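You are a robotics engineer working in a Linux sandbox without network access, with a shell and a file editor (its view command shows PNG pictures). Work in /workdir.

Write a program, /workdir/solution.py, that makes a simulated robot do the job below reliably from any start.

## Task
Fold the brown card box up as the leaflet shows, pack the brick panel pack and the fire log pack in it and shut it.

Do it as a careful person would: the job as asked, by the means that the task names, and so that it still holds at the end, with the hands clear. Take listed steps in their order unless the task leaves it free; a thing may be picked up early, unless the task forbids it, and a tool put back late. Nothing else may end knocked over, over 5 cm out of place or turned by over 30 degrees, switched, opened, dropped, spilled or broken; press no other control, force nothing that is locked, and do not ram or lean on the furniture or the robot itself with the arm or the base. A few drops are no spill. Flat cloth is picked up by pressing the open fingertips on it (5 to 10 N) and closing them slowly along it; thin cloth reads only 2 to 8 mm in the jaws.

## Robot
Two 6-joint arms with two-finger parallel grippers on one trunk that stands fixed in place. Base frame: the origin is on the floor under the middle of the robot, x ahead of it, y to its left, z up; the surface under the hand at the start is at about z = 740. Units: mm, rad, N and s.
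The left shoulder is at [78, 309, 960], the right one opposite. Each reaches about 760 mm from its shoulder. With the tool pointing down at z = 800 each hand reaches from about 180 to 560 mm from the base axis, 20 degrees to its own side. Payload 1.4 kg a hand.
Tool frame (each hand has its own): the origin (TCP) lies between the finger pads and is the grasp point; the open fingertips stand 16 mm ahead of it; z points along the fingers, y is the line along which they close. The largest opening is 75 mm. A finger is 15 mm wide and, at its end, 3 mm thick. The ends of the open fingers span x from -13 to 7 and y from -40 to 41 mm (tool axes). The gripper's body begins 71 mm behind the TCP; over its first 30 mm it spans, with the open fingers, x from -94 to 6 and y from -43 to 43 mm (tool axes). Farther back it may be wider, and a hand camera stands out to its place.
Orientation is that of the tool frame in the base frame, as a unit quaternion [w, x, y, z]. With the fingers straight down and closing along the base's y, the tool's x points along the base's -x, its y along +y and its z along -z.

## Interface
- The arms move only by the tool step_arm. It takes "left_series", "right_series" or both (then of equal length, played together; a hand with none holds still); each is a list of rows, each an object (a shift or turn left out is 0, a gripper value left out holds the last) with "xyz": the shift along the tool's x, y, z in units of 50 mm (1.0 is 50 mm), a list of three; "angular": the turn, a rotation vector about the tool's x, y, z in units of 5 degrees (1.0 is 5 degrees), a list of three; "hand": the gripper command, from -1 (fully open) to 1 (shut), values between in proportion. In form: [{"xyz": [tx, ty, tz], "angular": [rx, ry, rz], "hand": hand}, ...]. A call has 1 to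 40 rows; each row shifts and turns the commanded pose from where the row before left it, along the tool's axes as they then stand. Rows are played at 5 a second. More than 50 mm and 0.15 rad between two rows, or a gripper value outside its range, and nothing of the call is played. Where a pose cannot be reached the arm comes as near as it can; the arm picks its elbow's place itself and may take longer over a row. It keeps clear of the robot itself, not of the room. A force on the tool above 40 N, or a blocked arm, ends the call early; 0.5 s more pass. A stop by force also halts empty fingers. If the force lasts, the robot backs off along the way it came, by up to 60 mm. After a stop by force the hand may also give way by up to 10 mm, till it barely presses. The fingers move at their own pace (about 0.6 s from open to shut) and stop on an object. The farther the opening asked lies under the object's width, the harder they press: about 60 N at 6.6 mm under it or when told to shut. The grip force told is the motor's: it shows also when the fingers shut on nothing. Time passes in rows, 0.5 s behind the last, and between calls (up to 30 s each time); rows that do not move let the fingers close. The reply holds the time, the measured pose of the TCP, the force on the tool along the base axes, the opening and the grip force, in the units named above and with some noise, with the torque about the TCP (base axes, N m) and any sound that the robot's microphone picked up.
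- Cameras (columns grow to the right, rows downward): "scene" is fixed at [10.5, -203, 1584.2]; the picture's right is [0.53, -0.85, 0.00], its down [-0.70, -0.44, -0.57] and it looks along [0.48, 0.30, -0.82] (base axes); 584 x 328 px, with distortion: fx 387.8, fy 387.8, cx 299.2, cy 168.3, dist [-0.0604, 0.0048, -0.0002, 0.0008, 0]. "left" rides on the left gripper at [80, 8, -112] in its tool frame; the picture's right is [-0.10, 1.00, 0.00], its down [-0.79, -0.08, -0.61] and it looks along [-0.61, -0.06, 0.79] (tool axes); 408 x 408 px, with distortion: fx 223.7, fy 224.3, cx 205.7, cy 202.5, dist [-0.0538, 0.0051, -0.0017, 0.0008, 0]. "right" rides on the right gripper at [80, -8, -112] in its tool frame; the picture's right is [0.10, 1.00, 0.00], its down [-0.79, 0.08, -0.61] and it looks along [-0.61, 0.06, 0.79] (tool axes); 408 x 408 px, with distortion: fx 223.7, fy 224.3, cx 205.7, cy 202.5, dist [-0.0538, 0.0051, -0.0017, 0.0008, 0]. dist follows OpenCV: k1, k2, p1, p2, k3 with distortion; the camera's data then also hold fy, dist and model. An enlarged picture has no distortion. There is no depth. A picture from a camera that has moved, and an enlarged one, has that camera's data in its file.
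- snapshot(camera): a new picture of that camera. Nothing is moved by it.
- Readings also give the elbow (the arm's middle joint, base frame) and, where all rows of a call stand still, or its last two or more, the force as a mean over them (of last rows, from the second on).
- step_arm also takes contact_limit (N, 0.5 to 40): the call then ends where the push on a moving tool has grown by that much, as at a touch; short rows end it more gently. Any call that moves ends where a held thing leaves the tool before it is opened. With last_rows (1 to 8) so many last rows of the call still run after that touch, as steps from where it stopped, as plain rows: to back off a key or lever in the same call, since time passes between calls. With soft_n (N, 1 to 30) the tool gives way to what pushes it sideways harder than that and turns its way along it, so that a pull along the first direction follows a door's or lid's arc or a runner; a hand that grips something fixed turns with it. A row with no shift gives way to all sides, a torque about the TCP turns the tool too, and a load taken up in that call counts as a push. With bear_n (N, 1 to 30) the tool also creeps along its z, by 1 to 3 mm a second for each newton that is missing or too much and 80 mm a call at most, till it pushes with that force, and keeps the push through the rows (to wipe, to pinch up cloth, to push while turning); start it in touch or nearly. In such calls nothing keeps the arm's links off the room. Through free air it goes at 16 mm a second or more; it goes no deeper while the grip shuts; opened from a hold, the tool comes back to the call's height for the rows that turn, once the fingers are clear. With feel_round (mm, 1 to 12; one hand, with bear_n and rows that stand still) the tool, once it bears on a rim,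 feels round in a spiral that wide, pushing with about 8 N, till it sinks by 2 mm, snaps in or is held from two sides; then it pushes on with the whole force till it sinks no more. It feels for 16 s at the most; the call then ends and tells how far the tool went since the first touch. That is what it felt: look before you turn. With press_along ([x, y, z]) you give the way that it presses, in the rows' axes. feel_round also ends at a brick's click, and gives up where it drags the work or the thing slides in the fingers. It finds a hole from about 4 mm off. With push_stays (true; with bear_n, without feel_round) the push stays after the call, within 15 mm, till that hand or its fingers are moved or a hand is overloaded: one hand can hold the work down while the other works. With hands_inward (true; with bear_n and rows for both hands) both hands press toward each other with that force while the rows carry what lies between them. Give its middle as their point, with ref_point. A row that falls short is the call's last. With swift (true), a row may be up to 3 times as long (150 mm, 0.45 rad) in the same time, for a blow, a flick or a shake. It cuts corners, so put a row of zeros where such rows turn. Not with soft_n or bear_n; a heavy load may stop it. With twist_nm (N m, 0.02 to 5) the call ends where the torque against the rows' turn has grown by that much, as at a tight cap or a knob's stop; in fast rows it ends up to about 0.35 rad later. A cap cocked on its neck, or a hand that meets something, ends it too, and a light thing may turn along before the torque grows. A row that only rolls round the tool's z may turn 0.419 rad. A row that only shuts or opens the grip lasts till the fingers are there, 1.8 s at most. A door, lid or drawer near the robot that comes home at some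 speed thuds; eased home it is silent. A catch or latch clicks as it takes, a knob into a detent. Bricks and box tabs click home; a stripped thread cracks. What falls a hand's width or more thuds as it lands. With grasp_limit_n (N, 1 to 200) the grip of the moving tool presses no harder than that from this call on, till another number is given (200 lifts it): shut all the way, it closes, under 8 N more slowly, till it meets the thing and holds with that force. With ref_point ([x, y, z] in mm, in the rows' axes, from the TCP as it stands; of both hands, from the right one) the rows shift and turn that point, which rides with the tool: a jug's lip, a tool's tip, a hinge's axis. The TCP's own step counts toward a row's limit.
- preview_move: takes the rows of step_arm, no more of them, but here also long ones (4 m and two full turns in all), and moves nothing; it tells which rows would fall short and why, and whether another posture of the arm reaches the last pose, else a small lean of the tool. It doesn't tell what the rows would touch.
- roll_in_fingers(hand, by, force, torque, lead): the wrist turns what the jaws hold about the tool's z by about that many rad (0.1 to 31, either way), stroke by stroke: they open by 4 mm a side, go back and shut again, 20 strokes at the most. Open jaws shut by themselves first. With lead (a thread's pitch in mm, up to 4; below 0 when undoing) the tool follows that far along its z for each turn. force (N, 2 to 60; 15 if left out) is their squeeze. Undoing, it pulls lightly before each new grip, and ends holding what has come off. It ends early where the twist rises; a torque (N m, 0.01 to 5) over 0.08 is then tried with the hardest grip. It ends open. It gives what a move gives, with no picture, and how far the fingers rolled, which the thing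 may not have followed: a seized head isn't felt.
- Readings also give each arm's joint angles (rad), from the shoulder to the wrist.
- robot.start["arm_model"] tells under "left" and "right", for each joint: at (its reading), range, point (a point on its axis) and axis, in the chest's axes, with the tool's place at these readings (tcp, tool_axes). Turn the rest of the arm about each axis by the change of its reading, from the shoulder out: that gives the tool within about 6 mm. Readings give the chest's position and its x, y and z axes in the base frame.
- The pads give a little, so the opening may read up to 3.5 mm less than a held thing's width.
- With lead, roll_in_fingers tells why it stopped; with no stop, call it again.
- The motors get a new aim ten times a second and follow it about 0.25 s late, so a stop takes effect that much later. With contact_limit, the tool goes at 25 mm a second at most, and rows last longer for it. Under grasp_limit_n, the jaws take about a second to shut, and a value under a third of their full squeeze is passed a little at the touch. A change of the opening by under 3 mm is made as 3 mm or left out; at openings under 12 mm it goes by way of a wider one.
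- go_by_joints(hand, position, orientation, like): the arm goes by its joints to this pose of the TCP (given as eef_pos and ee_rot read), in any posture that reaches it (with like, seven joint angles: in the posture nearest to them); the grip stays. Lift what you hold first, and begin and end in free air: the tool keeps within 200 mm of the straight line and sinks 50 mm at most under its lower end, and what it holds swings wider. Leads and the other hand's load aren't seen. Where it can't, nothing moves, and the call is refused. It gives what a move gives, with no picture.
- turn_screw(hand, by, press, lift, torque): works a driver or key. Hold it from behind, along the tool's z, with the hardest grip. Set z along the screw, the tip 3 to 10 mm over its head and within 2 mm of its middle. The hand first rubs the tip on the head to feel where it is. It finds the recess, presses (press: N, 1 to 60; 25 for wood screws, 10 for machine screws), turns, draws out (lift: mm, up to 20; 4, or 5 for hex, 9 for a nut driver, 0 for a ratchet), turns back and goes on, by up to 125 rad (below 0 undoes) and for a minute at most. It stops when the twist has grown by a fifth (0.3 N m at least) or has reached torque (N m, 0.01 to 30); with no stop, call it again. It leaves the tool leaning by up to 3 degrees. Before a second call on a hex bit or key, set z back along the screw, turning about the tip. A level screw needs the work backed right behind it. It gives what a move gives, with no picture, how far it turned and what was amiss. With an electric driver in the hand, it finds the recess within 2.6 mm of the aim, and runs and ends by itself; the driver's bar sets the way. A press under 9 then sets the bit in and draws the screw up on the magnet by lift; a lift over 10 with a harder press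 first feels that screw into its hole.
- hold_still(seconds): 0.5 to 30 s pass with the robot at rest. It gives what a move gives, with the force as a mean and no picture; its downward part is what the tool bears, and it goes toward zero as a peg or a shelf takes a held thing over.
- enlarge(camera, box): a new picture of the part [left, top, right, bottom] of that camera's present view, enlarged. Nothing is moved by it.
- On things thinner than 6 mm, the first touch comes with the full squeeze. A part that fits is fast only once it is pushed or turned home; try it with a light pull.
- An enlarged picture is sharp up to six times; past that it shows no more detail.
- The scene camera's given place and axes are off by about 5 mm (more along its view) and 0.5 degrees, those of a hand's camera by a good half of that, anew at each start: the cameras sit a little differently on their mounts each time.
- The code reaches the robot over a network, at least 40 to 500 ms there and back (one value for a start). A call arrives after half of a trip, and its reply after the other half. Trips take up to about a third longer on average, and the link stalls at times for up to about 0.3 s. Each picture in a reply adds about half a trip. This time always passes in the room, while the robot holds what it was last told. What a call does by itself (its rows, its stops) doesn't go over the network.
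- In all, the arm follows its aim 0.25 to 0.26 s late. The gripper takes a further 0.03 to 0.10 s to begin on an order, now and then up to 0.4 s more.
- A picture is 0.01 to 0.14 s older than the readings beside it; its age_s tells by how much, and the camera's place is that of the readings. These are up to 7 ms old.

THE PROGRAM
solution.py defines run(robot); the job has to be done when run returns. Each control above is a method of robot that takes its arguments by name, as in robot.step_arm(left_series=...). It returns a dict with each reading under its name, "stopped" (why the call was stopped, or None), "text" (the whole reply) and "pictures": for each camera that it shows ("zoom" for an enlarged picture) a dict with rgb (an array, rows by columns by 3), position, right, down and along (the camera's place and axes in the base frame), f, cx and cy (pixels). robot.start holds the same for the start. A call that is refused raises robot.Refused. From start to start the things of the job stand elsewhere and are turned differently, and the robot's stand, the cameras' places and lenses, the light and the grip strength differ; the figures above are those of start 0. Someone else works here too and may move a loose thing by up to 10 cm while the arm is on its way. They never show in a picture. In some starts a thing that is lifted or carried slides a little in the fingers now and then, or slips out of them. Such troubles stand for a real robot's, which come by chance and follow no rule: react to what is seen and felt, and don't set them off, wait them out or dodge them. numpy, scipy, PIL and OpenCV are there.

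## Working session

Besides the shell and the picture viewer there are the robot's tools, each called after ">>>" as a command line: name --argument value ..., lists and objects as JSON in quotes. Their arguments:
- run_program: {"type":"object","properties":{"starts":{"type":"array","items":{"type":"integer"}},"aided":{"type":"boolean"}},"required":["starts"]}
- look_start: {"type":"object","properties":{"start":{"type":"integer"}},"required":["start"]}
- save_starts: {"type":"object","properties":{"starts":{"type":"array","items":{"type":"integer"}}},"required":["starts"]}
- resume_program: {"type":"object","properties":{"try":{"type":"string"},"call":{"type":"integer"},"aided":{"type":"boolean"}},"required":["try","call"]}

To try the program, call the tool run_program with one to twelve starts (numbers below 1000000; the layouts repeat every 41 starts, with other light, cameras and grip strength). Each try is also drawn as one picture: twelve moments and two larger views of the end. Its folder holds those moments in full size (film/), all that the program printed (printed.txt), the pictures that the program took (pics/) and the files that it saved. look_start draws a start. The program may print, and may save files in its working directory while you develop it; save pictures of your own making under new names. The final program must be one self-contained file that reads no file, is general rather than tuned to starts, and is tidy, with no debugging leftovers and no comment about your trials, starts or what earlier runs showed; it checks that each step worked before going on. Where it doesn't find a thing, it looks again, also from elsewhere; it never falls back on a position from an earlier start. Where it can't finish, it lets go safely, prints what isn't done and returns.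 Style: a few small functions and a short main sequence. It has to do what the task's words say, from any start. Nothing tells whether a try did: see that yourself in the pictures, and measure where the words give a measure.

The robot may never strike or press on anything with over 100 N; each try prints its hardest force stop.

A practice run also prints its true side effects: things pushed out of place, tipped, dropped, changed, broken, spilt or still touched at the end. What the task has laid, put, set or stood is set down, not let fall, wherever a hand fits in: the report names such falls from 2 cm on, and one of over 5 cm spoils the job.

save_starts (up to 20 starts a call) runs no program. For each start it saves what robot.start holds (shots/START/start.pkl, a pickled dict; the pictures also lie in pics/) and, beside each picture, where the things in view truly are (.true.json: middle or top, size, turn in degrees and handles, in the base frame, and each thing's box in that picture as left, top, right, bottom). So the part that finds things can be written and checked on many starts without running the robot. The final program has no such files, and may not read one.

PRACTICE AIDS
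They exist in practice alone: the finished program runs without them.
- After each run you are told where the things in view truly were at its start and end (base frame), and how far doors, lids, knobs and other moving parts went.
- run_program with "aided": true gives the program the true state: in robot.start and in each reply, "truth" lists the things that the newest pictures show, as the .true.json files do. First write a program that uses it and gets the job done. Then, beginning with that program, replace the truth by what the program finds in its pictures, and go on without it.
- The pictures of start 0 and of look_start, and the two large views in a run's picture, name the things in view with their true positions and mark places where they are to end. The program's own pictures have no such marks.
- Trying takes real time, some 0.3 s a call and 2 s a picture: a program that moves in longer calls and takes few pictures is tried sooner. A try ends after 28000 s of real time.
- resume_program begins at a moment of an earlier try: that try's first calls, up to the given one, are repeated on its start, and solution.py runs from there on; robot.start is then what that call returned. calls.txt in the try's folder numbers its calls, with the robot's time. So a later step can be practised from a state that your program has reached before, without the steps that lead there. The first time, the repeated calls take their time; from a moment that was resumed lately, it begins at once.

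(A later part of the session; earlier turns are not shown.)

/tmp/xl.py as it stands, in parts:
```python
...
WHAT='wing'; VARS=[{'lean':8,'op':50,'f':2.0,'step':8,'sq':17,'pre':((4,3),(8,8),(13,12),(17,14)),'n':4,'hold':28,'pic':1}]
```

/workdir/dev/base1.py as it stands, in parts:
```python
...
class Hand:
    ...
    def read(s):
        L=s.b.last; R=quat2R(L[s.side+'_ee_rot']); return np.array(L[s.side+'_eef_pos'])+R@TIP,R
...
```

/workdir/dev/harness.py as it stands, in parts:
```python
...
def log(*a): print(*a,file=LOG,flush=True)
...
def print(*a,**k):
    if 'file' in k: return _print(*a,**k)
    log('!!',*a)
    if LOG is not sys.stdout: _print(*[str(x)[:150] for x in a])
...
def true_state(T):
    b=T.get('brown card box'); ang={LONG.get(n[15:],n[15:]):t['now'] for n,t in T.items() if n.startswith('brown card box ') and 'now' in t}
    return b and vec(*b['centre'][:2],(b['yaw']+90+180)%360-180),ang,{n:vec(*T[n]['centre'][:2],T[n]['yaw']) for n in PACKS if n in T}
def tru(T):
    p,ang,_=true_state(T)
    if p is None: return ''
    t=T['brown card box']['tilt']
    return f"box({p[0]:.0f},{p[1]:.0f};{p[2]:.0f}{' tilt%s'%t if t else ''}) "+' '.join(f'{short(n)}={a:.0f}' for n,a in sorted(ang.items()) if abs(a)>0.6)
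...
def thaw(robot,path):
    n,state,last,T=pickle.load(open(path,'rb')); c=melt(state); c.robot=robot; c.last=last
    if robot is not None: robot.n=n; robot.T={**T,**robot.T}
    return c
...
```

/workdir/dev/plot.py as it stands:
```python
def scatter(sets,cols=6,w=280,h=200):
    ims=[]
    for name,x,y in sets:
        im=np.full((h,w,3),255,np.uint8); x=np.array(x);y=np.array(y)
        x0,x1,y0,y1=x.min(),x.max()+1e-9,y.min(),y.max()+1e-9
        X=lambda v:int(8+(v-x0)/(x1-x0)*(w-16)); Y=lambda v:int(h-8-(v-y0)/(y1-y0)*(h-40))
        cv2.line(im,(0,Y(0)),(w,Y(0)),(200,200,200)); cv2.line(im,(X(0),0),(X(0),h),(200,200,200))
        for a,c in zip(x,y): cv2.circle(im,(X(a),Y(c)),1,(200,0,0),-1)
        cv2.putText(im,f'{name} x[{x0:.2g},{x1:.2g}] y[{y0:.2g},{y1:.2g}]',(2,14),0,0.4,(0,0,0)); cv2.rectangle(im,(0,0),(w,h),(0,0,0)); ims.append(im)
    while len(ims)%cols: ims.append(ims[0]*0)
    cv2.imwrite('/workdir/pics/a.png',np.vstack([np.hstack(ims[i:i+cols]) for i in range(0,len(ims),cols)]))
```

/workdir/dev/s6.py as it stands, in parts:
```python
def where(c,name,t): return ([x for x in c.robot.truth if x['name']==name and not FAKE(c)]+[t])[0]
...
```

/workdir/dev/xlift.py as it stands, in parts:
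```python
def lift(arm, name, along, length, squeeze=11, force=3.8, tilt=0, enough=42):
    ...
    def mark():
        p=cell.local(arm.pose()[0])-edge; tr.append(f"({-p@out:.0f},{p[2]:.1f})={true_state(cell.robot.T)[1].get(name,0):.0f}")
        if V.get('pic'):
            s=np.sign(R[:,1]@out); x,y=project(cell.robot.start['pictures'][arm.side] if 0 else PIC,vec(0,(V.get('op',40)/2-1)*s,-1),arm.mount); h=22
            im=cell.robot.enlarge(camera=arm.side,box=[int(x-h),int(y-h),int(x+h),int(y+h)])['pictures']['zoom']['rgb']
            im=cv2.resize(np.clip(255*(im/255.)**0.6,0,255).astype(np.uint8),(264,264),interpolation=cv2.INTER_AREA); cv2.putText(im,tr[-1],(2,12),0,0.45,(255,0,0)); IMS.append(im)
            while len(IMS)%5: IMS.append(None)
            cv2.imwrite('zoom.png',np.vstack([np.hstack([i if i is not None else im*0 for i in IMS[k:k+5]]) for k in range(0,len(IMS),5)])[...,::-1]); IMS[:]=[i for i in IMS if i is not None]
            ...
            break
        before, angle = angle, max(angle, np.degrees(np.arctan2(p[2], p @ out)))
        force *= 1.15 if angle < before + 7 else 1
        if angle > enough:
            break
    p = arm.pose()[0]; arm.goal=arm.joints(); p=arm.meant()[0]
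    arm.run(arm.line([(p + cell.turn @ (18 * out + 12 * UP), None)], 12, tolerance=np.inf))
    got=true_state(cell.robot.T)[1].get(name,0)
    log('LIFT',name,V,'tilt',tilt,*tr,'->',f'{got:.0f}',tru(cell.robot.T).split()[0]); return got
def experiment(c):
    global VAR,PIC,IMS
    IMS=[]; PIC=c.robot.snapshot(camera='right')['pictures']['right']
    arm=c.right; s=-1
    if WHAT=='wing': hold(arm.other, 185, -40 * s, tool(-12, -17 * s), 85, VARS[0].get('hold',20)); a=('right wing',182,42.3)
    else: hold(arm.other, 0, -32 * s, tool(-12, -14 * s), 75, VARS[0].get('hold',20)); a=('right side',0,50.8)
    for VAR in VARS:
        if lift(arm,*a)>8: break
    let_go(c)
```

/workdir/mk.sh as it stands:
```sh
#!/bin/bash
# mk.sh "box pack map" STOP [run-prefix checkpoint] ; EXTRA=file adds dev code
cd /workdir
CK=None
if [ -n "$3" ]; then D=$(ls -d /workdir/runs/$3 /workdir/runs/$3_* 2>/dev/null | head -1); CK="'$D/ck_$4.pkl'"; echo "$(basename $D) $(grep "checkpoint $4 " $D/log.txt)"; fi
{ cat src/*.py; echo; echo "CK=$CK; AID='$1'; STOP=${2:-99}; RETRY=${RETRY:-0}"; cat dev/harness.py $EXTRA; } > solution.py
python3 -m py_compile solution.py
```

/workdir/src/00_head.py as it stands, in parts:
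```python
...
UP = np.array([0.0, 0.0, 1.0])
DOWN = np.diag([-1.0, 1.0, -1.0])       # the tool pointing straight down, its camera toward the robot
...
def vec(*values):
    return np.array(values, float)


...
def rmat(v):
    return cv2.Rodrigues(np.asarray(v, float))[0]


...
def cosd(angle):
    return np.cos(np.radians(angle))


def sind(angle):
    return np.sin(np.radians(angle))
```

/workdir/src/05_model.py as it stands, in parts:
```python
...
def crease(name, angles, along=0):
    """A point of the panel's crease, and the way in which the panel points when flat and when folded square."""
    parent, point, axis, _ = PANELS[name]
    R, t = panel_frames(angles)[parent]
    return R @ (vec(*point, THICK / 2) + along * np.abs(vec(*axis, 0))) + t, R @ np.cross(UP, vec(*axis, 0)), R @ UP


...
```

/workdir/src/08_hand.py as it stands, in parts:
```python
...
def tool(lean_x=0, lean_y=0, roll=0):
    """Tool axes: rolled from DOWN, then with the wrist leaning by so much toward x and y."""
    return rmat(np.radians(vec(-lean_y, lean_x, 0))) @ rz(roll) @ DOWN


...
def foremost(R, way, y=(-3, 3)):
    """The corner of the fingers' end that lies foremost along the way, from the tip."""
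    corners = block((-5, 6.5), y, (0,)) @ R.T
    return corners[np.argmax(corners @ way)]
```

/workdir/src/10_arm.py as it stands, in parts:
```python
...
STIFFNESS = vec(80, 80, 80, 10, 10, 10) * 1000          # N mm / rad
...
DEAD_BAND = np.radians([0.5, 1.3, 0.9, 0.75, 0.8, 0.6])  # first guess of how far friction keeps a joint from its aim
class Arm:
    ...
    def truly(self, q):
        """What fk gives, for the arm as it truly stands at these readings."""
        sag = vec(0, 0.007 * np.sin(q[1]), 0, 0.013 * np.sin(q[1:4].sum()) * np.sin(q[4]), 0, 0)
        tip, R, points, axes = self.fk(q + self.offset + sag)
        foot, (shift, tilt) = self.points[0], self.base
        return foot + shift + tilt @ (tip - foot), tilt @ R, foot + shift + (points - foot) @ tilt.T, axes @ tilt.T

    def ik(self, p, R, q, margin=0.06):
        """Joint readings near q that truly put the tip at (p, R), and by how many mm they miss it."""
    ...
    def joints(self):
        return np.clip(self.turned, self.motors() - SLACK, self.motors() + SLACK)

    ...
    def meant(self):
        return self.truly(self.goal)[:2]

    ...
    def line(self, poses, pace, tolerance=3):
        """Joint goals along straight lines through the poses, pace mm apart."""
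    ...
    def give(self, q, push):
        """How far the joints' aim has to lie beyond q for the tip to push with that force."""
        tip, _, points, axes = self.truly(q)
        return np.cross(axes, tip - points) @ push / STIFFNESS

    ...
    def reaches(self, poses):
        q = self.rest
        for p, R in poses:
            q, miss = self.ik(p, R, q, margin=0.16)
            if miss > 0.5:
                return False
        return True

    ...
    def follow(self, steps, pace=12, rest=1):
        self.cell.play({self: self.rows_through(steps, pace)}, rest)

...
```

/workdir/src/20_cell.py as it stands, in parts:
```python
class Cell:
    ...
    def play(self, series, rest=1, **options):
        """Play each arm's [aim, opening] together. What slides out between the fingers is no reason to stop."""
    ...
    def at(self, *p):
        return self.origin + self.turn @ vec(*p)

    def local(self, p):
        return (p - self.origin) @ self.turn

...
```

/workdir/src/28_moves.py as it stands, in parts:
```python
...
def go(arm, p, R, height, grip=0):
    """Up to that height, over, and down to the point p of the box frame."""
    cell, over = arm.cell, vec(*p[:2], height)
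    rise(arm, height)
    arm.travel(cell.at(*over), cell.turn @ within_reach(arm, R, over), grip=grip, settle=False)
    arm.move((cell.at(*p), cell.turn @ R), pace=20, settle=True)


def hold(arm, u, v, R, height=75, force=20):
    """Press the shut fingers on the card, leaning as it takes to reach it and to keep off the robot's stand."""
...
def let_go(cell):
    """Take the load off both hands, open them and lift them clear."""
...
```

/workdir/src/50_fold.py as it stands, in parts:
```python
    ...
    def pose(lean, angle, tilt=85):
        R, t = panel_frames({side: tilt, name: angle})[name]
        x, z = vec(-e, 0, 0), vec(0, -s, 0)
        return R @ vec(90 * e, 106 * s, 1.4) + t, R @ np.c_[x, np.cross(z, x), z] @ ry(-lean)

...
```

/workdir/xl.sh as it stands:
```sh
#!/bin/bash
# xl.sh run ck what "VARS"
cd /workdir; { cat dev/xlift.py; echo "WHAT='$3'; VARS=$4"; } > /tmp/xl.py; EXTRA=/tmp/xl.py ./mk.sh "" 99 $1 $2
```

View /workdir/runs/094_start1/zoom.png

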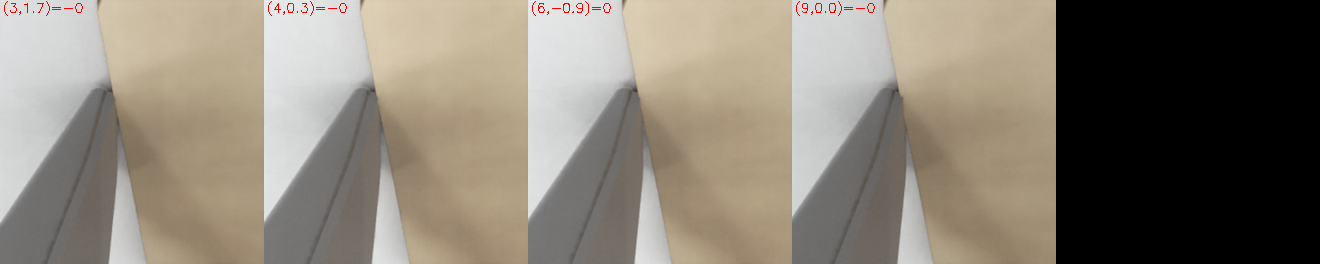

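```bash
cd /workdir && ./xl.sh 090_start1 12 wing "[{'lean':8,'op':40,'f':2.5,'step':8,'sq':12,'pre':((4,3),(8,8),(12,11)),'n':5,'hold':24,'pic':1}]"
```

```text
090_start1 == checkpoint 12 call 627 1223s
```

>>> resume_program --try "090_start1" --call 627 --aided true

```text
start 1: the program ran to its end; ended at 1269 s after 37 calls; force stops 0; side effects: none; picture: runs/095_start1/film.png
truly, at the start (base frame, mm): brown card box middle [319.0, 97.0, 741.0], turned -76.0 degrees; brick panel pack middle [478.0, -90.0, 748.0], turned 90.0 degrees; brown card box inside top [321.0, 98.0, 743.0], turned -76.0 degrees; fire log pack middle [566.0, -95.0, 748.0], turned 38.0 degrees; brown card box left side middle [295.0, 197.0, 741.0], turned to -0.0 degrees (shut 90.0, open 0.0); brown card box left back ear middle [381.0, 218.0, 741.0], turned to 0.0 degrees (shut 90.0, open 0.0); brown card box back wall middle [406.0, 119.0, 741.0], turned to -0.0 degrees (shut 90.0, open 0.0); brown card box left front ear middle [207.0, 175.0, 741.0], turned to -0.0 degrees (shut 90.0, open 0.0); brown card box left lid wing middle [469.0, 228.0, 741.0], turned to 0.0 degrees (shut 90.0, open 0.0); stair tread middle [434.0, -642.0, 773.0], turned -94.0 degrees; brown card box lid middle [488.0, 139.0, 741.0], turned to -0.0 degrees (shut 90.0, open 0.0); brown card box front wall middle [232.0, 76.0, 741.0], turned to -0.0 degrees (shut 90.0, open 0.0); stair tread middle [433.0, -320.0, 773.0], turned 96.0 degrees; stair floor board middle [525.0, -480.0, 771.0], turned -90.0 degrees; stair tread middle [500.0, -638.0, 773.0], turned -85.0 degrees; brown card box wall top middle [204.0, 69.0, 741.0], turned to -0.0 degrees (shut 90.0, open 0.0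)
truly, at the end (base frame, mm): brown card box middle [317.0, 81.0, 742.0], turned -89.0 degrees; brick panel pack middle [325.0, -385.0, 748.0], turned 49.0 degrees; brown card box inside top [319.0, 81.0, 743.0], turned -89.0 degrees; fire log pack middle [301.0, -278.0, 748.0], turned 20.0 degrees; brown card box right lid wing middle [495.0, -8.0, 742.0], turned to 1.7 degrees (shut 90.0, open 0.0); brown card box lid middle [492.0, 82.0, 741.0], turned to 0.0 degrees (shut 90.0, open 0.0); brown card box left lid wing middle [494.0, 173.0, 742.0], turned to 0.7 degrees (shut 90.0, open 0.0); brown card box lid flap middle [571.0, 83.0, 742.0], turned to 0.1 degrees (shut 90.0, open 0.0); brown card box left back ear middle [374.0, 130.0, 767.0], turned to 96.5 degrees (shut 90.0, open 0.0); brown card box back wall middle [407.0, 82.0, 742.0], turned to -0.0 degrees (shut 90.0, open 0.0); brown card box right back ear middle [375.0, 33.0, 767.0], turned to 97.0 degrees (shut 90.0, open 0.0); brown card box left side middle [317.0, 157.0, 767.0], turned to 89.2 degrees (shut 90.0, open 0.0); brown card box right side middle [318.0, 4.0, 767.0], turned to 89.4 degrees (shut 90.0, open 0.0); brass tie rod middle [455.0, -208.0, 836.0], turned 90.0 degrees; brown card box wall top middle [256.0, 80.0, 793.0], turned to 90.5 degrees (shut 90.0, open 0.0); brown card box inner wall middle [260.0, 80.0, 767.0], turned to 88.7 degrees (shut 90.0, open 0.0)
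truly, parts that move: brown card box left side turns from 90 (shut) to 0 (open) degrees: -0 at the start, -0 to 89.2 on the way, 89.2 at the end; brown card box left back ear turns from 90 (shut) to 0 (open) degrees: 0 at the start, 0 to 96.5 on the way, 96.5 at the end; brown card box back wall turns from 90 (shut) to 0 (open) degrees: -0 at the start, -0.1 to -0 on the way, -0 at the end; brown card box left front ear turns from 90 (shut) to 0 (open) degrees: -0 at the start, -0 to -0 on the way, -0 at the end; brown card box left lid wing turns from 90 (shut) to 0 (open) degrees: 0 at the start, 0 to 0.7 on the way, 0.7 at the end; brown card box lid turns from 90 (shut) to 0 (open) degrees: -0 at the start, -0 to 0.2 on the way, 0 at the end; brown card box front wall turns from 90 (shut) to 0 (open) degrees: -0 at the start, -0 to 89.4 on the way, 89.4 at the end; brown card box wall top turns from 90 (shut) to 0 (open) degrees: -0 at the start, -0 to 90.5 on the way, 90.5 at the end
```

```bash
cd /workdir && cat runs/095*/log.txt | cut -c1-400
```

```text
  #656 1257s lift R[197.4 -18.4 58.] e[6.7 71.6 35.6] w39.8 stops so far: 1 | stopped in row 2 (right hand): the arm was blocked; the commanded pose is now the measured one
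2)*(k if i==0 else 1)) - out), R2, before+(push-before)*k) for k in np.arange(1,n+1)/n], pace=50); mark(); last=push
    ~~~~~~~~~~^^^^^^^^^^^^^^^^^^^^^^^^^^^^^^^^^^^^^^^^^^^^^^^^^^^^^^^^^^^^^^^^^^^^^^^^^^^^^^^^^^^^^^^^^^^^^^^^^^^^^^^^^^^^^^^^^^^^^^^^^^^^^^^^^^^^^^^^^^^^^^^^^^^^^^^^^^
  File "solution.py", line 370, in follow
    self.cell.play({self: self.rows_through(steps, pace)}, rest)
    ~~~~~~~~~~~~~~^^^^^^^^^^^^^^^^^^^^^^^^^^^^^^^^^^^^^^^^^^^^^^
  File "solution.py", line 428, in play
    raise Failed('a move was stopped: ' + (stop or 'out of reach'))
<run_path>.Failed: a move was stopped: stopped in row 2 (right hand): the arm was blocked; the commanded pose is now the measured one

 > end #656 box(317,80;0) front=89 inner=89 LBE=96 LFE=90 LS=89 LW=1 RBE=97 RFE=90 RS=89 RW=2 top=90
  #657 1258s <lambda><let_go L[182.9 41.8 5.5] e[-0.2 -1.2 0.5] w0.0 stops so far: 1
  #658 1260s <lambda><let_go L[183.9 36.5 8.7] e[0.9 -6.4 3.7] w16.0 stops so far: 1
  #659 1262s rise<<lambda><let_go L[178.9 38.8 122.5] e[-4.2 -4.1 -7.5] w16.0 stops so far: 1
  #660 1263s start_afresh<let_go stops so far: 1
  #661 1264s <lambda><let_go R[187.4 -46.2 36.2] e[-10.6 -19. -18.4] w39.8 stops so far: 1
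  #662 1266s <lambda><let_go R[185.3 -47.5 33.5] e[-12.7 -20.4 -21.1] w55.8 stops so far: 1
  #663 1268s rise<<lambda><let_go R[199.2 -42.3 113.4] e[1.1 -15.2 -16.6] w55.8 stops so far: 1
  #664 1269s start_afresh<let_go stops so far: 1
```

View /workdir/runs/095_start1/zoom.png

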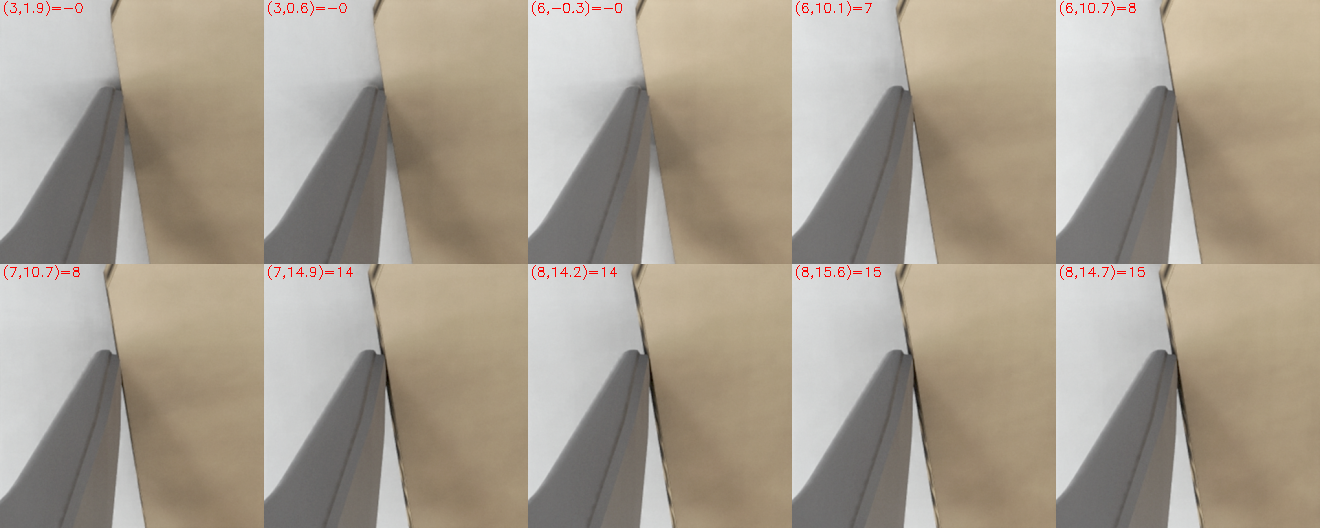

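```bash
cd /workdir && cat off.sh; cat > /tmp/j.py <<'E'
for run,ck in (('090_start1',12),('083_start14',12)):
  c=thaw(None,f'runs/{run}/ck_{ck}.pkl'); print(run,c.place)
  for arm in c.arms:
    s=arm.sign; name=arm.side+' wing'; length=42.3
    hinge,out,_=crease(name,c.angles,182); ahead=np.cross(out,UP)*np.sign(np.cross(out,UP)@c.turn[0])
    radial=lambda a: out*cosd(a)+UP*sind(a)
    for tilt in range(0,30,2):
        R=rmat(np.cross(UP,8*out-tilt*ahead)*np.pi/180)@c.turn.T@DOWN; R=rmat(np.cross(ahead,out)*np.radians(min(tilt,8)))@R
        if arm.reaches([(c.at(*hinge+length*radial(a)-20*out+16*ahead),c.turn@R) for a in (0,60)]): break
    qs=[arm.ik(c.at(*hinge+length*radial(a)-20*out),c.turn@R,arm.rest)[0] for a in (0,8,16,24,32,40)]
    print(arm.side,'tilt',tilt,'q',np.degrees(qs[0]),'lag',np.degrees(arm.lag).round(2).tolist())
    print('  dq',np.round(np.degrees(np.diff(qs,axis=0)),2).tolist())
    q=qs[2]; tip,_,pts,ax=arm.truly(q)
    print('  give sq12',np.degrees(arm.give(q,-12*c.turn@radial(16))).round(2).tolist(),' lift 3',np.degrees(arm.give(q,3*c.turn@radial(106))).round(2).tolist())
    Jv=np.cross(ax,tip-pts)  # 6x3
    C=Jv.T@(Jv/STIFFNESS[:,None]); B=np.array([c.turn@-radial(16),c.turn@radial(106),c.turn@ahead])
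    print('  compliance mm/N (in,up,ahead)',np.round(B@C@B.T,2).tolist())
    for j in range(6): print('   joint',j,'dead band -> mm',np.round(B@Jv[j]*DEAD_BAND[j],1),' N',np.round(B@np.linalg.solve(C,Jv[j]*DEAD_BAND[j]),1))
E
./mk.sh "" 99; ./off.sh /tmp/j.py
```

```text
#!/bin/bash
# run a script offline with the library
cd /workdir; export OMP_NUM_THREADS=1 OPENBLAS_NUM_THREADS=1; { cat src/*.py; echo; echo "CK=None; AID=str(); STOP=99; RETRY=9"; cat dev/harness.py dev/plot.py; cat "$@"; } > /tmp/off_$$.py; python3 /tmp/off_$$.py; rm /tmp/off_$$.py
!! 090_start1 [311.5  85.5  -0.5]
!! left tilt 0 q [10.6 63.  60.7 55.  79.5 12.6] lag [[-0.43, -1.31, -0.61, -0.6, -0.71, -0.44], [0.66, 1.06, 0.41, 0.47, 0.78, 0.73]]
!!   dq [[0.05, -0.55, -0.31, 0.86, 0.0, 0.05], [0.14, -0.48, -0.43, 0.89, 0.0, 0.14], [0.23, -0.4, -0.53, 0.9, 0.0, 0.23], [0.31, -0.31, -0.63, 0.9, 0.01, 0.32], [0.39, -0.21, -0.72, 0.87, 0.01, 0.4]]
!!   give sq12 [3.64, 0.7, -0.04, -3.87, -10.99, 2.76]  lift 3 [0.26, -0.92, -0.46, 0.37, -1.39, 0.31]
!!   compliance mm/N (in,up,ahead) [[5.35, 1.45, 0.03], [1.45, 3.79, 0.95], [0.03, 0.95, 8.38]]
!!    joint 0 dead band -> mm [ 3.7  1.1 -1. ]  N [ 0.7  0.1 -0.1]
!!    joint 1 dead band -> mm [ 1.9 -9.8 -4.6]  N [ 1.1 -3.  -0.2]
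!!    joint 2 dead band -> mm [-0.1 -3.3 -5.1]  N [ 0.2 -0.8 -0.5]
!!    joint 3 dead band -> mm [-0.7  0.3 -3.3]  N [-0.2  0.3 -0.4]
!!    joint 4 dead band -> mm [-2.2 -1.1  0.5]  N [-0.4 -0.2  0.1]
!!    joint 5 dead band -> mm [0.4 0.2 0. ]  N [ 0.1  0.  -0. ]
!! right tilt 8 q [31.4 63.3 57.7 44.2 90.4 38.1] lag [[-0.59, -1.75, -0.34, -1.44, -1.42, -1.01], [0.55, 1.21, 1.12, 0.14, 0.17, 0.67]]
!!   dq [[0.03, -0.48, -0.45, 0.93, 0.01, 0.03], [0.11, -0.31, -0.74, 1.06, 0.02, 0.11], [0.18, -0.14, -1.04, 1.17, 0.03, 0.18], [0.26, 0.06, -1.33, 1.27, 0.05, 0.25], [0.32, 0.26, -1.62, 1.35, 0.06, 0.31]]
!!   give sq12 [3.49, 0.25, -0.8, -8.53, -9.45, 2.75]  lift 3 [0.24, -1.09, -0.64, -0.9, -1.23, 0.31]
!!   compliance mm/N (in,up,ahead) [[5.77, 2.42, 0.13], [2.42, 5.28, 2.15], [0.13, 2.15, 8.23]]
!!    joint 0 dead band -> mm [ 3.5  1.  -2.6]  N [ 0.6  0.  -0.3]
!!    joint 1 dead band -> mm [  0.7 -11.5  -3.9]  N [ 1.3 -2.9  0.3]
!!    joint 2 dead band -> mm [-1.5 -4.7 -4.3]  N [ 0.1 -0.8 -0.3]
!!    joint 3 dead band -> mm [-1.6 -0.7 -2.9]  N [-0.4  0.2 -0.4]
!!    joint 4 dead band -> mm [-1.9 -1.   1.4]  N [-0.3 -0.2  0.2]
!!    joint 5 dead band -> mm [0.4 0.2 0.1]  N [ 0.1 -0.   0. ]
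!! 083_start14 [311.   26.5  -0.5]
!! left tilt 0 q [17.7 65.5 55.4 57.7 82.  19.5] lag [[-0.26, -1.6, -0.94, -0.75, -0.87, -0.68], [0.48, 1.04, 0.41, 0.62, 0.71, 0.55]]
!!   dq [[0.04, -0.51, -0.37, 0.88, 0.0, 0.04], [0.13, -0.4, -0.56, 0.95, 0.0, 0.13], [0.21, -0.28, -0.74, 1.0, 0.01, 0.22], [0.3, -0.15, -0.92, 1.03, 0.01, 0.3], [0.37, -0.01, -1.09, 1.05, 0.01, 0.37]]
!!   give sq12 [3.6, 0.53, -0.3, -5.64, -10.52, 2.77]  lift 3 [0.25, -0.97, -0.5, 0.15, -1.43, 0.31]
!!   compliance mm/N (in,up,ahead) [[5.43, 1.64, 0.19], [1.64, 4.11, 1.05], [0.19, 1.05, 8.22]]
!!    joint 0 dead band -> mm [ 3.7  1.  -1.6]  N [ 0.7  0.  -0.2]
!!    joint 1 dead band -> mm [  1.4 -10.2  -4.4]  N [ 1.1 -2.9 -0.2]
!!    joint 2 dead band -> mm [-0.6 -3.6 -4.8]  N [ 0.2 -0.8 -0.5]
!!    joint 3 dead band -> mm [-1.1  0.1 -3.2]  N [-0.3  0.2 -0.4]
!!    joint 4 dead band -> mm [-2.1 -1.2  0.8]  N [-0.3 -0.2  0.1]
!!    joint 5 dead band -> mm [0.4 0.2 0. ]  N [ 0.1  0.  -0. ]
!! right tilt 2 q [23.5 65.8 53.9 54.6 82.1 23.4] lag [[-0.31, -1.49, -0.81, -1.04, -0.96, -0.9], [0.54, 0.94, 0.7, 0.16, 0.26, 0.55]]
!!   dq [[0.04, -0.48, -0.43, 0.91, 0.0, 0.04], [0.12, -0.36, -0.64, 0.98, 0.01, 0.12], [0.2, -0.18, -0.93, 1.09, 0.02, 0.2], [0.28, -0.02, -1.18, 1.17, 0.02, 0.28], [0.35, 0.16, -1.42, 1.22, 0.03, 0.35]]
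!!   give sq12 [3.53, 0.38, -0.54, -7.19, -9.96, 2.76]  lift 3 [0.24, -1.02, -0.55, -0.23, -1.41, 0.31]
!!   compliance mm/N (in,up,ahead) [[5.54, 1.92, 0.25], [1.92, 4.51, 1.38], [0.25, 1.38, 8.19]]
!!    joint 0 dead band -> mm [ 3.6  1.  -2.1]  N [ 0.7  0.  -0.3]
!!    joint 1 dead band -> mm [  1.  -10.8  -4.2]  N [ 1.2 -2.9 -0.1]
!!    joint 2 dead band -> mm [-1.  -4.  -4.5]  N [ 0.1 -0.8 -0.4]
!!    joint 3 dead band -> mm [-1.4 -0.2 -3.1]  N [-0.3  0.2 -0.4]
!!    joint 4 dead band -> mm [-2.  -1.1  1.1]  N [-0.3 -0.2  0.2]
!!    joint 5 dead band -> mm [0.4 0.2 0. ]  N [ 0.1  0.  -0. ]
```

```bash
cd /workdir && python3 - <<'E'
s=open('dev/xlift.py').read()
s=s.replace("hold(arm.other, 185, -40 * s, tool(-12, -17 * s)","hold(arm.other, 185, -40 * s, tool(-12, -VARS[0].get('hl',17) * s)")
s=s.replace("    log('LIFT',name,V,'tilt',tilt,*tr,","    log('LIFT',name,V,'tilt',tilt,").replace("        if V.get('pic'):","        log('LIFT  ',tr[-1],f'f{force:.1f}',arm.way)\n        if V.get('pic'):")
open('dev/xlift.py','w').write(s)
E
./xl.sh 090_start1 12 wing "[{'lean':8,'op':40,'f':2.5,'step':8,'sq':11,'pre':((4,3),(8,7),(11,9)),'n':5,'m':2,'hold':24,'hl':28,'turn':14,'pic':1}]"
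```

```text
090_start1 == checkpoint 12 call 627 1223s
```

>>> resume_program --try "090_start1" --call 627 --aided true

```text
start 1: the program ran to its end; ended at 1260 s after 25 calls; force stops 0; side effects: none; picture: runs/096_start1/film.png
truly, at the start (base frame, mm): brown card box middle [319.0, 97.0, 741.0], turned -76.0 degrees; brick panel pack middle [478.0, -90.0, 748.0], turned 90.0 degrees; brown card box inside top [321.0, 98.0, 743.0], turned -76.0 degrees; fire log pack middle [566.0, -95.0, 748.0], turned 38.0 degrees; brown card box left side middle [295.0, 197.0, 741.0], turned to -0.0 degrees (shut 90.0, open 0.0); brown card box left back ear middle [381.0, 218.0, 741.0], turned to 0.0 degrees (shut 90.0, open 0.0); brown card box back wall middle [406.0, 119.0, 741.0], turned to -0.0 degrees (shut 90.0, open 0.0); brown card box left front ear middle [207.0, 175.0, 741.0], turned to -0.0 degrees (shut 90.0, open 0.0); brown card box left lid wing middle [469.0, 228.0, 741.0], turned to 0.0 degrees (shut 90.0, open 0.0); stair tread middle [434.0, -642.0, 773.0], turned -94.0 degrees; brown card box lid middle [488.0, 139.0, 741.0], turned to -0.0 degrees (shut 90.0, open 0.0); brown card box front wall middle [232.0, 76.0, 741.0], turned to -0.0 degrees (shut 90.0, open 0.0); stair tread middle [433.0, -320.0, 773.0], turned 96.0 degrees; stair floor board middle [525.0, -480.0, 771.0], turned -90.0 degrees; stair tread middle [500.0, -638.0, 773.0], turned -85.0 degrees; brown card box wall top middle [204.0, 69.0, 741.0], turned to -0.0 degrees (shut 90.0, open 0.0)
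truly, at the end (base frame, mm): brown card box middle [317.0, 81.0, 742.0], turned -90.0 degrees; brick panel pack middle [325.0, -385.0, 748.0], turned 49.0 degrees; brown card box inside top [319.0, 81.0, 743.0], turned -90.0 degrees; fire log pack middle [301.0, -278.0, 748.0], turned 20.0 degrees; brown card box lid middle [491.0, 82.0, 741.0], turned to 0.0 degrees (shut 90.0, open 0.0); brown card box right lid wing middle [495.0, -9.0, 743.0], turned to 4.4 degrees (shut 90.0, open 0.0); brown card box right back ear middle [374.0, 33.0, 767.0], turned to 97.0 degrees (shut 90.0, open 0.0); brown card box back wall middle [407.0, 81.0, 742.0], turned to -0.0 degrees (shut 90.0, open 0.0); brown card box left lid wing middle [494.0, 173.0, 742.0], turned to 0.7 degrees (shut 90.0, open 0.0); brown card box left back ear middle [374.0, 130.0, 767.0], turned to 96.5 degrees (shut 90.0, open 0.0); brown card box lid flap middle [571.0, 82.0, 742.0], turned to 0.1 degrees (shut 90.0, open 0.0); brown card box right side middle [317.0, 4.0, 767.0], turned to 89.4 degrees (shut 90.0, open 0.0); brown card box left side middle [317.0, 158.0, 767.0], turned to 89.2 degrees (shut 90.0, open 0.0); brown card box wall top middle [256.0, 81.0, 793.0], turned to 90.5 degrees (shut 90.0, open 0.0); brown card box inner wall middle [260.0, 81.0, 767.0], turned to 88.7 degrees (shut 90.0, open 0.0); brown card box front wall middle [253.0, 81.0, 767.0], turned to 89.4 degrees (shut 90.0, open 0.0)
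truly, parts that move: brown card box left side turns from 90 (shut) to 0 (open) degrees: -0 at the start, -0 to 89.2 on the way, 89.2 at the end; brown card box left back ear turns from 90 (shut) to 0 (open) degrees: 0 at the start, 0 to 96.5 on the way, 96.5 at the end; brown card box back wall turns from 90 (shut) to 0 (open) degrees: -0 at the start, -0.1 to -0 on the way, -0 at the end; brown card box left front ear turns from 90 (shut) to 0 (open) degrees: -0 at the start, -0 to -0 on the way, -0 at the end; brown card box left lid wing turns from 90 (shut) to 0 (open) degrees: 0 at the start, 0 to 0.7 on the way, 0.7 at the end; brown card box lid turns from 90 (shut) to 0 (open) degrees: -0 at the start, -0 to 0.2 on the way, 0 at the end; brown card box front wall turns from 90 (shut) to 0 (open) degrees: -0 at the start, -0 to 89.4 on the way, 89.4 at the end; brown card box wall top turns from 90 (shut) to 0 (open) degrees: -0 at the start, -0 to 90.5 on the way, 90.5 at the end
it found no way there; nothing moved
```

```bash
cd /workdir && cat runs/096*/log.txt | cut -c1-300 | head -24
```

```text
LIFT   (2,1.9)=0 f2.5 [ 1.  1. -1.  1.  1.  1.]
LIFT   (4,0.4)=-0 f2.5 [ 1.  1.  1. -1. -1.  1.]
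LIFT   (4,-0.6)=-0 f2.5 [ 1.  1.  1. -1. -1.  1.]
LIFT   (8,17.0)=19 f2.5 [ 1. -1. -1.  1. -1.  1.]
ailed(f'the {self.side} arm cannot reach {np.round(p)}')
<run_path>.Failed: the right arm cannot reach [501.  -4. 761.]

 > end #644 box(316,80;0) front=89 inner=89 LBE=96 LFE=90 LS=89 LW=1 RBE=97 RFE=90 RS=89 RW=19 top=90
!! it found no way there; nothing moved
```

```bash
cd /workdir && ./xl.sh 090_start1 12 wing "[{'lean':7,'op':40,'f':2.5,'step':8,'sq':16,'pre':((4,3),(8,7),(12,10),(16,12)),'n':5,'m':2,'hold':28,'hl':28,'till':24}]"
```

```text
090_start1 == checkpoint 12 call 627 1223s
```

>>> resume_program --try "090_start1" --call 627 --aided true

```text
start 1: the program ran to its end; ended at 1270 s after 29 calls; force stops 0; side effects: none; picture: runs/097_start1/film.png
truly, at the start (base frame, mm): brown card box middle [319.0, 97.0, 741.0], turned -76.0 degrees; brick panel pack middle [478.0, -90.0, 748.0], turned 90.0 degrees; brown card box inside top [321.0, 98.0, 743.0], turned -76.0 degrees; fire log pack middle [566.0, -95.0, 748.0], turned 38.0 degrees; brown card box left side middle [295.0, 197.0, 741.0], turned to -0.0 degrees (shut 90.0, open 0.0); brown card box left back ear middle [381.0, 218.0, 741.0], turned to 0.0 degrees (shut 90.0, open 0.0); brown card box back wall middle [406.0, 119.0, 741.0], turned to -0.0 degrees (shut 90.0, open 0.0); brown card box left front ear middle [207.0, 175.0, 741.0], turned to -0.0 degrees (shut 90.0, open 0.0); brown card box left lid wing middle [469.0, 228.0, 741.0], turned to 0.0 degrees (shut 90.0, open 0.0); stair tread middle [434.0, -642.0, 773.0], turned -94.0 degrees; brown card box lid middle [488.0, 139.0, 741.0], turned to -0.0 degrees (shut 90.0, open 0.0); brown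 card box front wall middle [232.0, 76.0, 741.0], turned to -0.0 degrees (shut 90.0, open 0.0); stair tread middle [433.0, -320.0, 773.0], turned 96.0 degrees; stair floor board middle [525.0, -480.0, 771.0], turned -90.0 degrees; stair tread middle [500.0, -638.0, 773.0], turned -85.0 degrees; brown card box wall top middle [204.0, 69.0, 741.0], turned to -0.0 degrees (shut 90.0, open 0.0)
truly, at the end (base frame, mm): brown card box middle [317.0, 80.0, 742.0], turned -89.0 degrees; brick panel pack middle [325.0, -385.0, 748.0], turned 49.0 degrees; brown card box inside top [319.0, 80.0, 743.0], turned -89.0 degrees; fire log pack middle [301.0, -278.0, 748.0], turned 20.0 degrees; brown card box left lid wing middle [493.0, 173.0, 742.0], turned to 0.7 degrees (shut 90.0, open 0.0); brown card box lid middle [491.0, 82.0, 741.0], turned to 0.0 degrees (shut 90.0, open 0.0); brown card box right lid wing middle [495.0, -8.0, 742.0], turned to 2.5 degrees (shut 90.0, open 0.0); brown card box left back ear middle [374.0, 129.0, 767.0], turned to 96.5 degrees (shut 90.0, open 0.0); brown card box back wall middle [407.0, 81.0, 742.0], turned to -0.0 degrees (shut 90.0, open 0.0); brown card box lid flap middle [571.0, 83.0, 742.0], turned to 0.1 degrees (shut 90.0, open 0.0); brown card box right back ear middle [375.0, 33.0, 767.0], turned to 97.1 degrees (shut 90.0, open 0.0); brown card box left side middle [316.0, 157.0, 767.0], turned to 89.2 degrees (shut 90.0, open 0.0); brown card box right side middle [318.0, 4.0, 767.0], turned to 89.4 degrees (shut 90.0, open 0.0); brass tie rod middle [455.0, -208.0, 836.0], turned 90.0 degrees; brown card box wall top middle [256.0, 80.0, 793.0], turned to 90.5 degrees (shut 90.0, open 0.0); brown card box inner wall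 middle [260.0, 80.0, 767.0], turned to 88.7 degrees (shut 90.0, open 0.0)
truly, parts that move: brown card box left side turns from 90 (shut) to 0 (open) degrees: -0 at the start, -0 to 89.2 on the way, 89.2 at the end; brown card box left back ear turns from 90 (shut) to 0 (open) degrees: 0 at the start, 0 to 96.5 on the way, 96.5 at the end; brown card box back wall turns from 90 (shut) to 0 (open) degrees: -0 at the start, -0 to -0 on the way, -0 at the end; brown card box left front ear turns from 90 (shut) to 0 (open) degrees: -0 at the start, -0 to -0 on the way, -0 at the end; brown card box left lid wing turns from 90 (shut) to 0 (open) degrees: 0 at the start, 0 to 0.7 on the way, 0.7 at the end; brown card box lid turns from 90 (shut) to 0 (open) degrees: -0 at the start, -0 to 0.2 on the way, 0 at the end; brown card box front wall turns from 90 (shut) to 0 (open) degrees: -0 at the start, -0 to 89.4 on the way, 89.4 at the end; brown card box wall top turns from 90 (shut) to 0 (open) degrees: -0 at the start, -0 to 90.5 on the way, 90.5 at the end
```

```bash
cd /workdir && cat runs/097*/log.txt | cut -c1-300 | head -24
```

```text
LIFT   (2,1.5)=0 f2.5 [ 1.  1. -1.  1.  1.  1.]
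LIFT   (4,0.3)=0 f2.5 [ 1.  1.  1. -1. -1.  1.]
LIFT   (5,-0.2)=0 f2.5 [ 1.  1.  1. -1. -1.  1.]
LIFT   (7,-0.6)=0 f2.5 [ 1.  1.  1. -1. -1.  1.]
LIFT   (8,7.9)=3 f2.5 [ 1. -1. -1.  1. -1.  1.]
LIFT   (10,12.7)=13 f2.5 [1. 1. 1. 1. 1. 1.]
LIFT   (10,12.9)=13 f2.9 [1. 1. 1. 1. 1. 1.]
LIFT   (11,14.1)=14 f3.3 [ 1.  1. -1.  1.  1.  1.]
LIFT   (11,14.5)=16 f3.8 [ 1.  1. -1.  1.  1.  1.]
LIFT   (11,15.1)=16 f4.4 [ 1.  1. -1.  1.  1.  1.]
LIFT   (12,16.6)=17 f5.0 [ 1.  1. -1.  1. -1.  1.]
LIFT   (64,55.8)=2 f5.8 [-1. -1. -1.  1.  1. -1.]
LIFT right wing {'lean': 7, 'op': 40, 'f': 2.5, 'step': 8, 'sq': 16, 'pre': ((4, 3), (8, 7), (12, 10), (16, 12)), 'n': 5, 'm': 2, 'hold': 28, 'hl': 28, 'till': 24} tilt 8 -> 2 box(317,80;1)
```

```bash
cd /workdir && cat > dev/xlift2.py <<'E'
def lift(arm, name, along, length, squeeze=11, force=3.8, tilt=0, enough=42):
    cell = arm.cell; V=VAR; op=V.get('op',40)
    squeeze=V.get('sq',squeeze)
    hinge, out, _ = crease(name, cell.angles, along)
    ahead = np.cross(out, UP) * np.sign(np.cross(out, UP) @ cell.turn[0])
    def radial(angle):
        return out * cosd(angle) + UP * sind(angle)
    for tilt in range(V.get('tilt',tilt), 30, 2):
        R = rmat(np.cross(UP, V.get('lean',7) * out - tilt * ahead) * np.pi / 180) @ cell.turn.T @ DOWN
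        R = rmat(np.cross(ahead, out) * np.radians(V.get('yaw',min(tilt, 8)))) @ R
        if arm.reaches([(cell.at(*hinge + length * radial(a) - op/2 * out + 16 * ahead), cell.turn @ R) for a in (0, 60)]):
            break
    edge = vec(*hinge[:2], 0.4) + out * length - foremost(R, -UP, (op/2 * np.sign(R[:, 1] @ out),))
    go(arm, edge + 7 * out + 5 * UP, R, 85, grip=op)
    arm.follow([(edge + 7 * out, None, -UP * down) for down in (1, 5)], pace=3, rest=2)
    edge[2] = cell.local(arm.pose()[0])[2]; tr=[]
    true=lambda: true_state(cell.robot.T)[1].get(name,0)
    def mark(t=''):
        p=cell.local(arm.pose()[0])-edge; tr.append(f"{t}({-p@out:.0f},{p[2]:.1f})={true():.0f}")
    for inward, down in V.get('pre',((4, 3), (8, 7), (squeeze, 9))):
        arm.follow([(edge, None, -out * inward - UP * down)], pace=2, rest=2); mark()
    qa=lambda a: arm.ik(cell.at(*edge+length*(radial(a)-out)),cell.turn@R,arm.goal)[0]
    dq=qa(12)-qa(0); way=np.where(np.abs(dq)>0.004,np.sign(dq),np.sign(arm.load))
    def row(a,push):
        q=qa(a); load=arm.give(q,cell.turn@push); arm.turned=np.where(way!=arm.way,arm.goal,arm.turned); arm.way,arm.load,arm.goal=way,load,q
        return [q+load+arm.lag.mean(0)+way*(arm.lag[1]-arm.lag[0])/2,None]
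    try:
        PLAN(cell,arm,row,radial,true,mark,squeeze,lambda: abs(np.hypot((cell.local(arm.pose()[0])-edge+length*out)@out,(cell.local(arm.pose()[0])-edge)[2])-length)>14)
    finally: log('LIFT',name,V,'tilt',tilt,way,*tr)
    arm.goal=arm.joints(); p=arm.meant()[0]
    arm.run(arm.line([(p + cell.turn @ (18 * out + 12 * UP), None)], 12, tolerance=np.inf))
    log('LIFT ->',f'{true():.1f}',tru(cell.robot.T).split()[0]); return true()
def ramp_plan(cell,arm,row,radial,true,mark,sq,off):
    cell.play({arm:[row(0,-sq*radial(0)+f*UP) for f in (-7,-5,-3,-1)]},1); mark('f-1')
    for f in VAR['fs']:
        a=true(); cell.play({arm:[row(a+2,-sq*radial(a)+f*radial(a+90))]},VAR.get('rest',1)); mark(f'f{f}')
        if off() or true()>40: break
def open_plan(cell,arm,row,radial,true,mark,sq,off):
    cell.play({arm:[row(0,-sq*radial(0)+f*UP) for f in (-7,-5,-3,-1)]},1); mark('f-1')
    for part in VAR['arc']:
        cell.play({arm:[row(a,-s*radial(a)+f*radial(a+90)) for a,s,f in part]},VAR.get('rest',1)); mark()
        if off(): break
def experiment(c):
    global VAR,PLAN
    arm=c.right; s=-1; V=VARS[0]
    if WHAT=='wing': hold(arm.other, 185, -40 * s, tool(-12, -V.get('hl',17) * s), 85, V.get('hold',20)); a=('right wing',182,42.3)
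    else: hold(arm.other, 0, -32 * s, tool(-12, -V.get('hl',14) * s), 75, V.get('hold',20)); a=('right side',0,50.8)
    for VAR in VARS:
        PLAN=open_plan if 'arc' in VAR else ramp_plan
        if lift(arm,*a)>1.5: break
    let_go(c)
E
sed 's/xlift.py/xlift2.py/' xl.sh > xl2.sh; chmod +x xl2.sh
./xl2.sh 090_start1 12 wing "[{'lean':7,'sq':11,'hl':24,'hold':24,'fs':(1,2,3,3.5,4,4.5,5,5.5,6,6.5,7,7.5,8)}]"
```

```text
090_start1 == checkpoint 12 call 627 1223s
```

>>> resume_program --try "090_start1" --call 627 --aided true

```text
start 1: the program ran to its end; ended at 1274 s after 33 calls; force stops 0; side effects: none; picture: runs/098_start1/film.png
truly, at the start (base frame, mm): brown card box middle [319.0, 97.0, 741.0], turned -76.0 degrees; brick panel pack middle [478.0, -90.0, 748.0], turned 90.0 degrees; brown card box inside top [321.0, 98.0, 743.0], turned -76.0 degrees; fire log pack middle [566.0, -95.0, 748.0], turned 38.0 degrees; brown card box left side middle [295.0, 197.0, 741.0], turned to -0.0 degrees (shut 90.0, open 0.0); brown card box left back ear middle [381.0, 218.0, 741.0], turned to 0.0 degrees (shut 90.0, open 0.0); brown card box back wall middle [406.0, 119.0, 741.0], turned to -0.0 degrees (shut 90.0, open 0.0); brown card box left front ear middle [207.0, 175.0, 741.0], turned to -0.0 degrees (shut 90.0, open 0.0); brown card box left lid wing middle [469.0, 228.0, 741.0], turned to 0.0 degrees (shut 90.0, open 0.0); stair tread middle [434.0, -642.0, 773.0], turned -94.0 degrees; brown card box lid middle [488.0, 139.0, 741.0], turned to -0.0 degrees (shut 90.0, open 0.0); brown card box front wall middle [232.0, 76.0, 741.0], turned to -0.0 degrees (shut 90.0, open 0.0); stair tread middle [433.0, -320.0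, 773.0], turned 96.0 degrees; stair floor board middle [525.0, -480.0, 771.0], turned -90.0 degrees; stair tread middle [500.0, -638.0, 773.0], turned -85.0 degrees; brown card box wall top middle [204.0, 69.0, 741.0], turned to -0.0 degrees (shut 90.0, open 0.0)
truly, at the end (base frame, mm): brown card box middle [317.0, 80.0, 742.0], turned -90.0 degrees; brick panel pack middle [325.0, -385.0, 748.0], turned 49.0 degrees; brown card box inside top [319.0, 80.0, 743.0], turned -90.0 degrees; fire log pack middle [301.0, -278.0, 748.0], turned 20.0 degrees; brown card box lid middle [491.0, 81.0, 741.0], turned to 0.0 degrees (shut 90.0, open 0.0); brown card box left lid wing middle [493.0, 172.0, 742.0], turned to 0.7 degrees (shut 90.0, open 0.0); brown card box right lid wing middle [494.0, -9.0, 744.0], turned to 6.6 degrees (shut 90.0, open 0.0); brown card box lid flap middle [571.0, 82.0, 742.0], turned to 0.5 degrees (shut 90.0, open 0.0); brown card box left back ear middle [374.0, 129.0, 767.0], turned to 96.5 degrees (shut 90.0, open 0.0); brown card box back wall middle [407.0, 81.0, 742.0], turned to -0.0 degrees (shut 90.0, open 0.0); brown card box right back ear middle [374.0, 32.0, 767.0], turned to 97.1 degrees (shut 90.0, open 0.0); brown card box left side middle [316.0, 157.0, 767.0], turned to 89.2 degrees (shut 90.0, open 0.0); brown card box right side middle [317.0, 4.0, 767.0], turned to 89.4 degrees (shut 90.0, open 0.0); brown card box wall top middle [256.0, 80.0, 793.0], turned to 90.5 degrees (shut 90.0, open 0.0); brown card box inner wall middle [260.0, 80.0, 767.0], turned to 88.7 degrees (shut 90.0, open 0.0); brown card box front wall middle [252.0, 80.0, 767.0], turned to 89.4 degrees (shut 90.0, open 0.0)
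truly, parts that move: brown card box left side turns from 90 (shut) to 0 (open) degrees: -0 at the start, -0 to 89.2 on the way, 89.2 at the end; brown card box left back ear turns from 90 (shut) to 0 (open) degrees: 0 at the start, 0 to 96.5 on the way, 96.5 at the end; brown card box back wall turns from 90 (shut) to 0 (open) degrees: -0 at the start, -0 to -0 on the way, -0 at the end; brown card box left front ear turns from 90 (shut) to 0 (open) degrees: -0 at the start, -0 to -0 on the way, -0 at the end; brown card box left lid wing turns from 90 (shut) to 0 (open) degrees: 0 at the start, 0 to 0.7 on the way, 0.7 at the end; brown card box lid turns from 90 (shut) to 0 (open) degrees: -0 at the start, -0 to 0.2 on the way, 0 at the end; brown card box front wall turns from 90 (shut) to 0 (open) degrees: -0 at the start, -0 to 89.4 on the way, 89.4 at the end; brown card box wall top turns from 90 (shut) to 0 (open) degrees: -0 at the start, -0 to 90.5 on the way, 90.5 at the end
```

```bash
cd /workdir && D=$(ls -d runs/* | tail -1); echo $D; cat $D/log.txt | cut -c1-600 | head -24
```

```text
runs/098_start1
LIFT right wing {'lean': 7, 'sq': 11, 'hl': 24, 'hold': 24, 'fs': (1, 2, 3, 3.5, 4, 4.5, 5, 5.5, 6, 6.5, 7, 7.5, 8)} tilt 8 [ 1. -1. -1.  1. -1.  1.] (2,1.0)=0 (3,0.3)=0 (5,-0.7)=0 f-1(5,6.5)=4 f1(6,9.9)=8 f2(6,10.4)=8 f3(6,12.1)=10 f3.5(6,12.2)=10 f4(7,12.7)=11 f4.5(7,15.9)=14 f5(9,19.9)=21 f5.5(9,20.1)=21 f6(10,21.6)=24 f6.5(99,60.1)=7
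LIFT -> 6.6 box(317,80;0)
```

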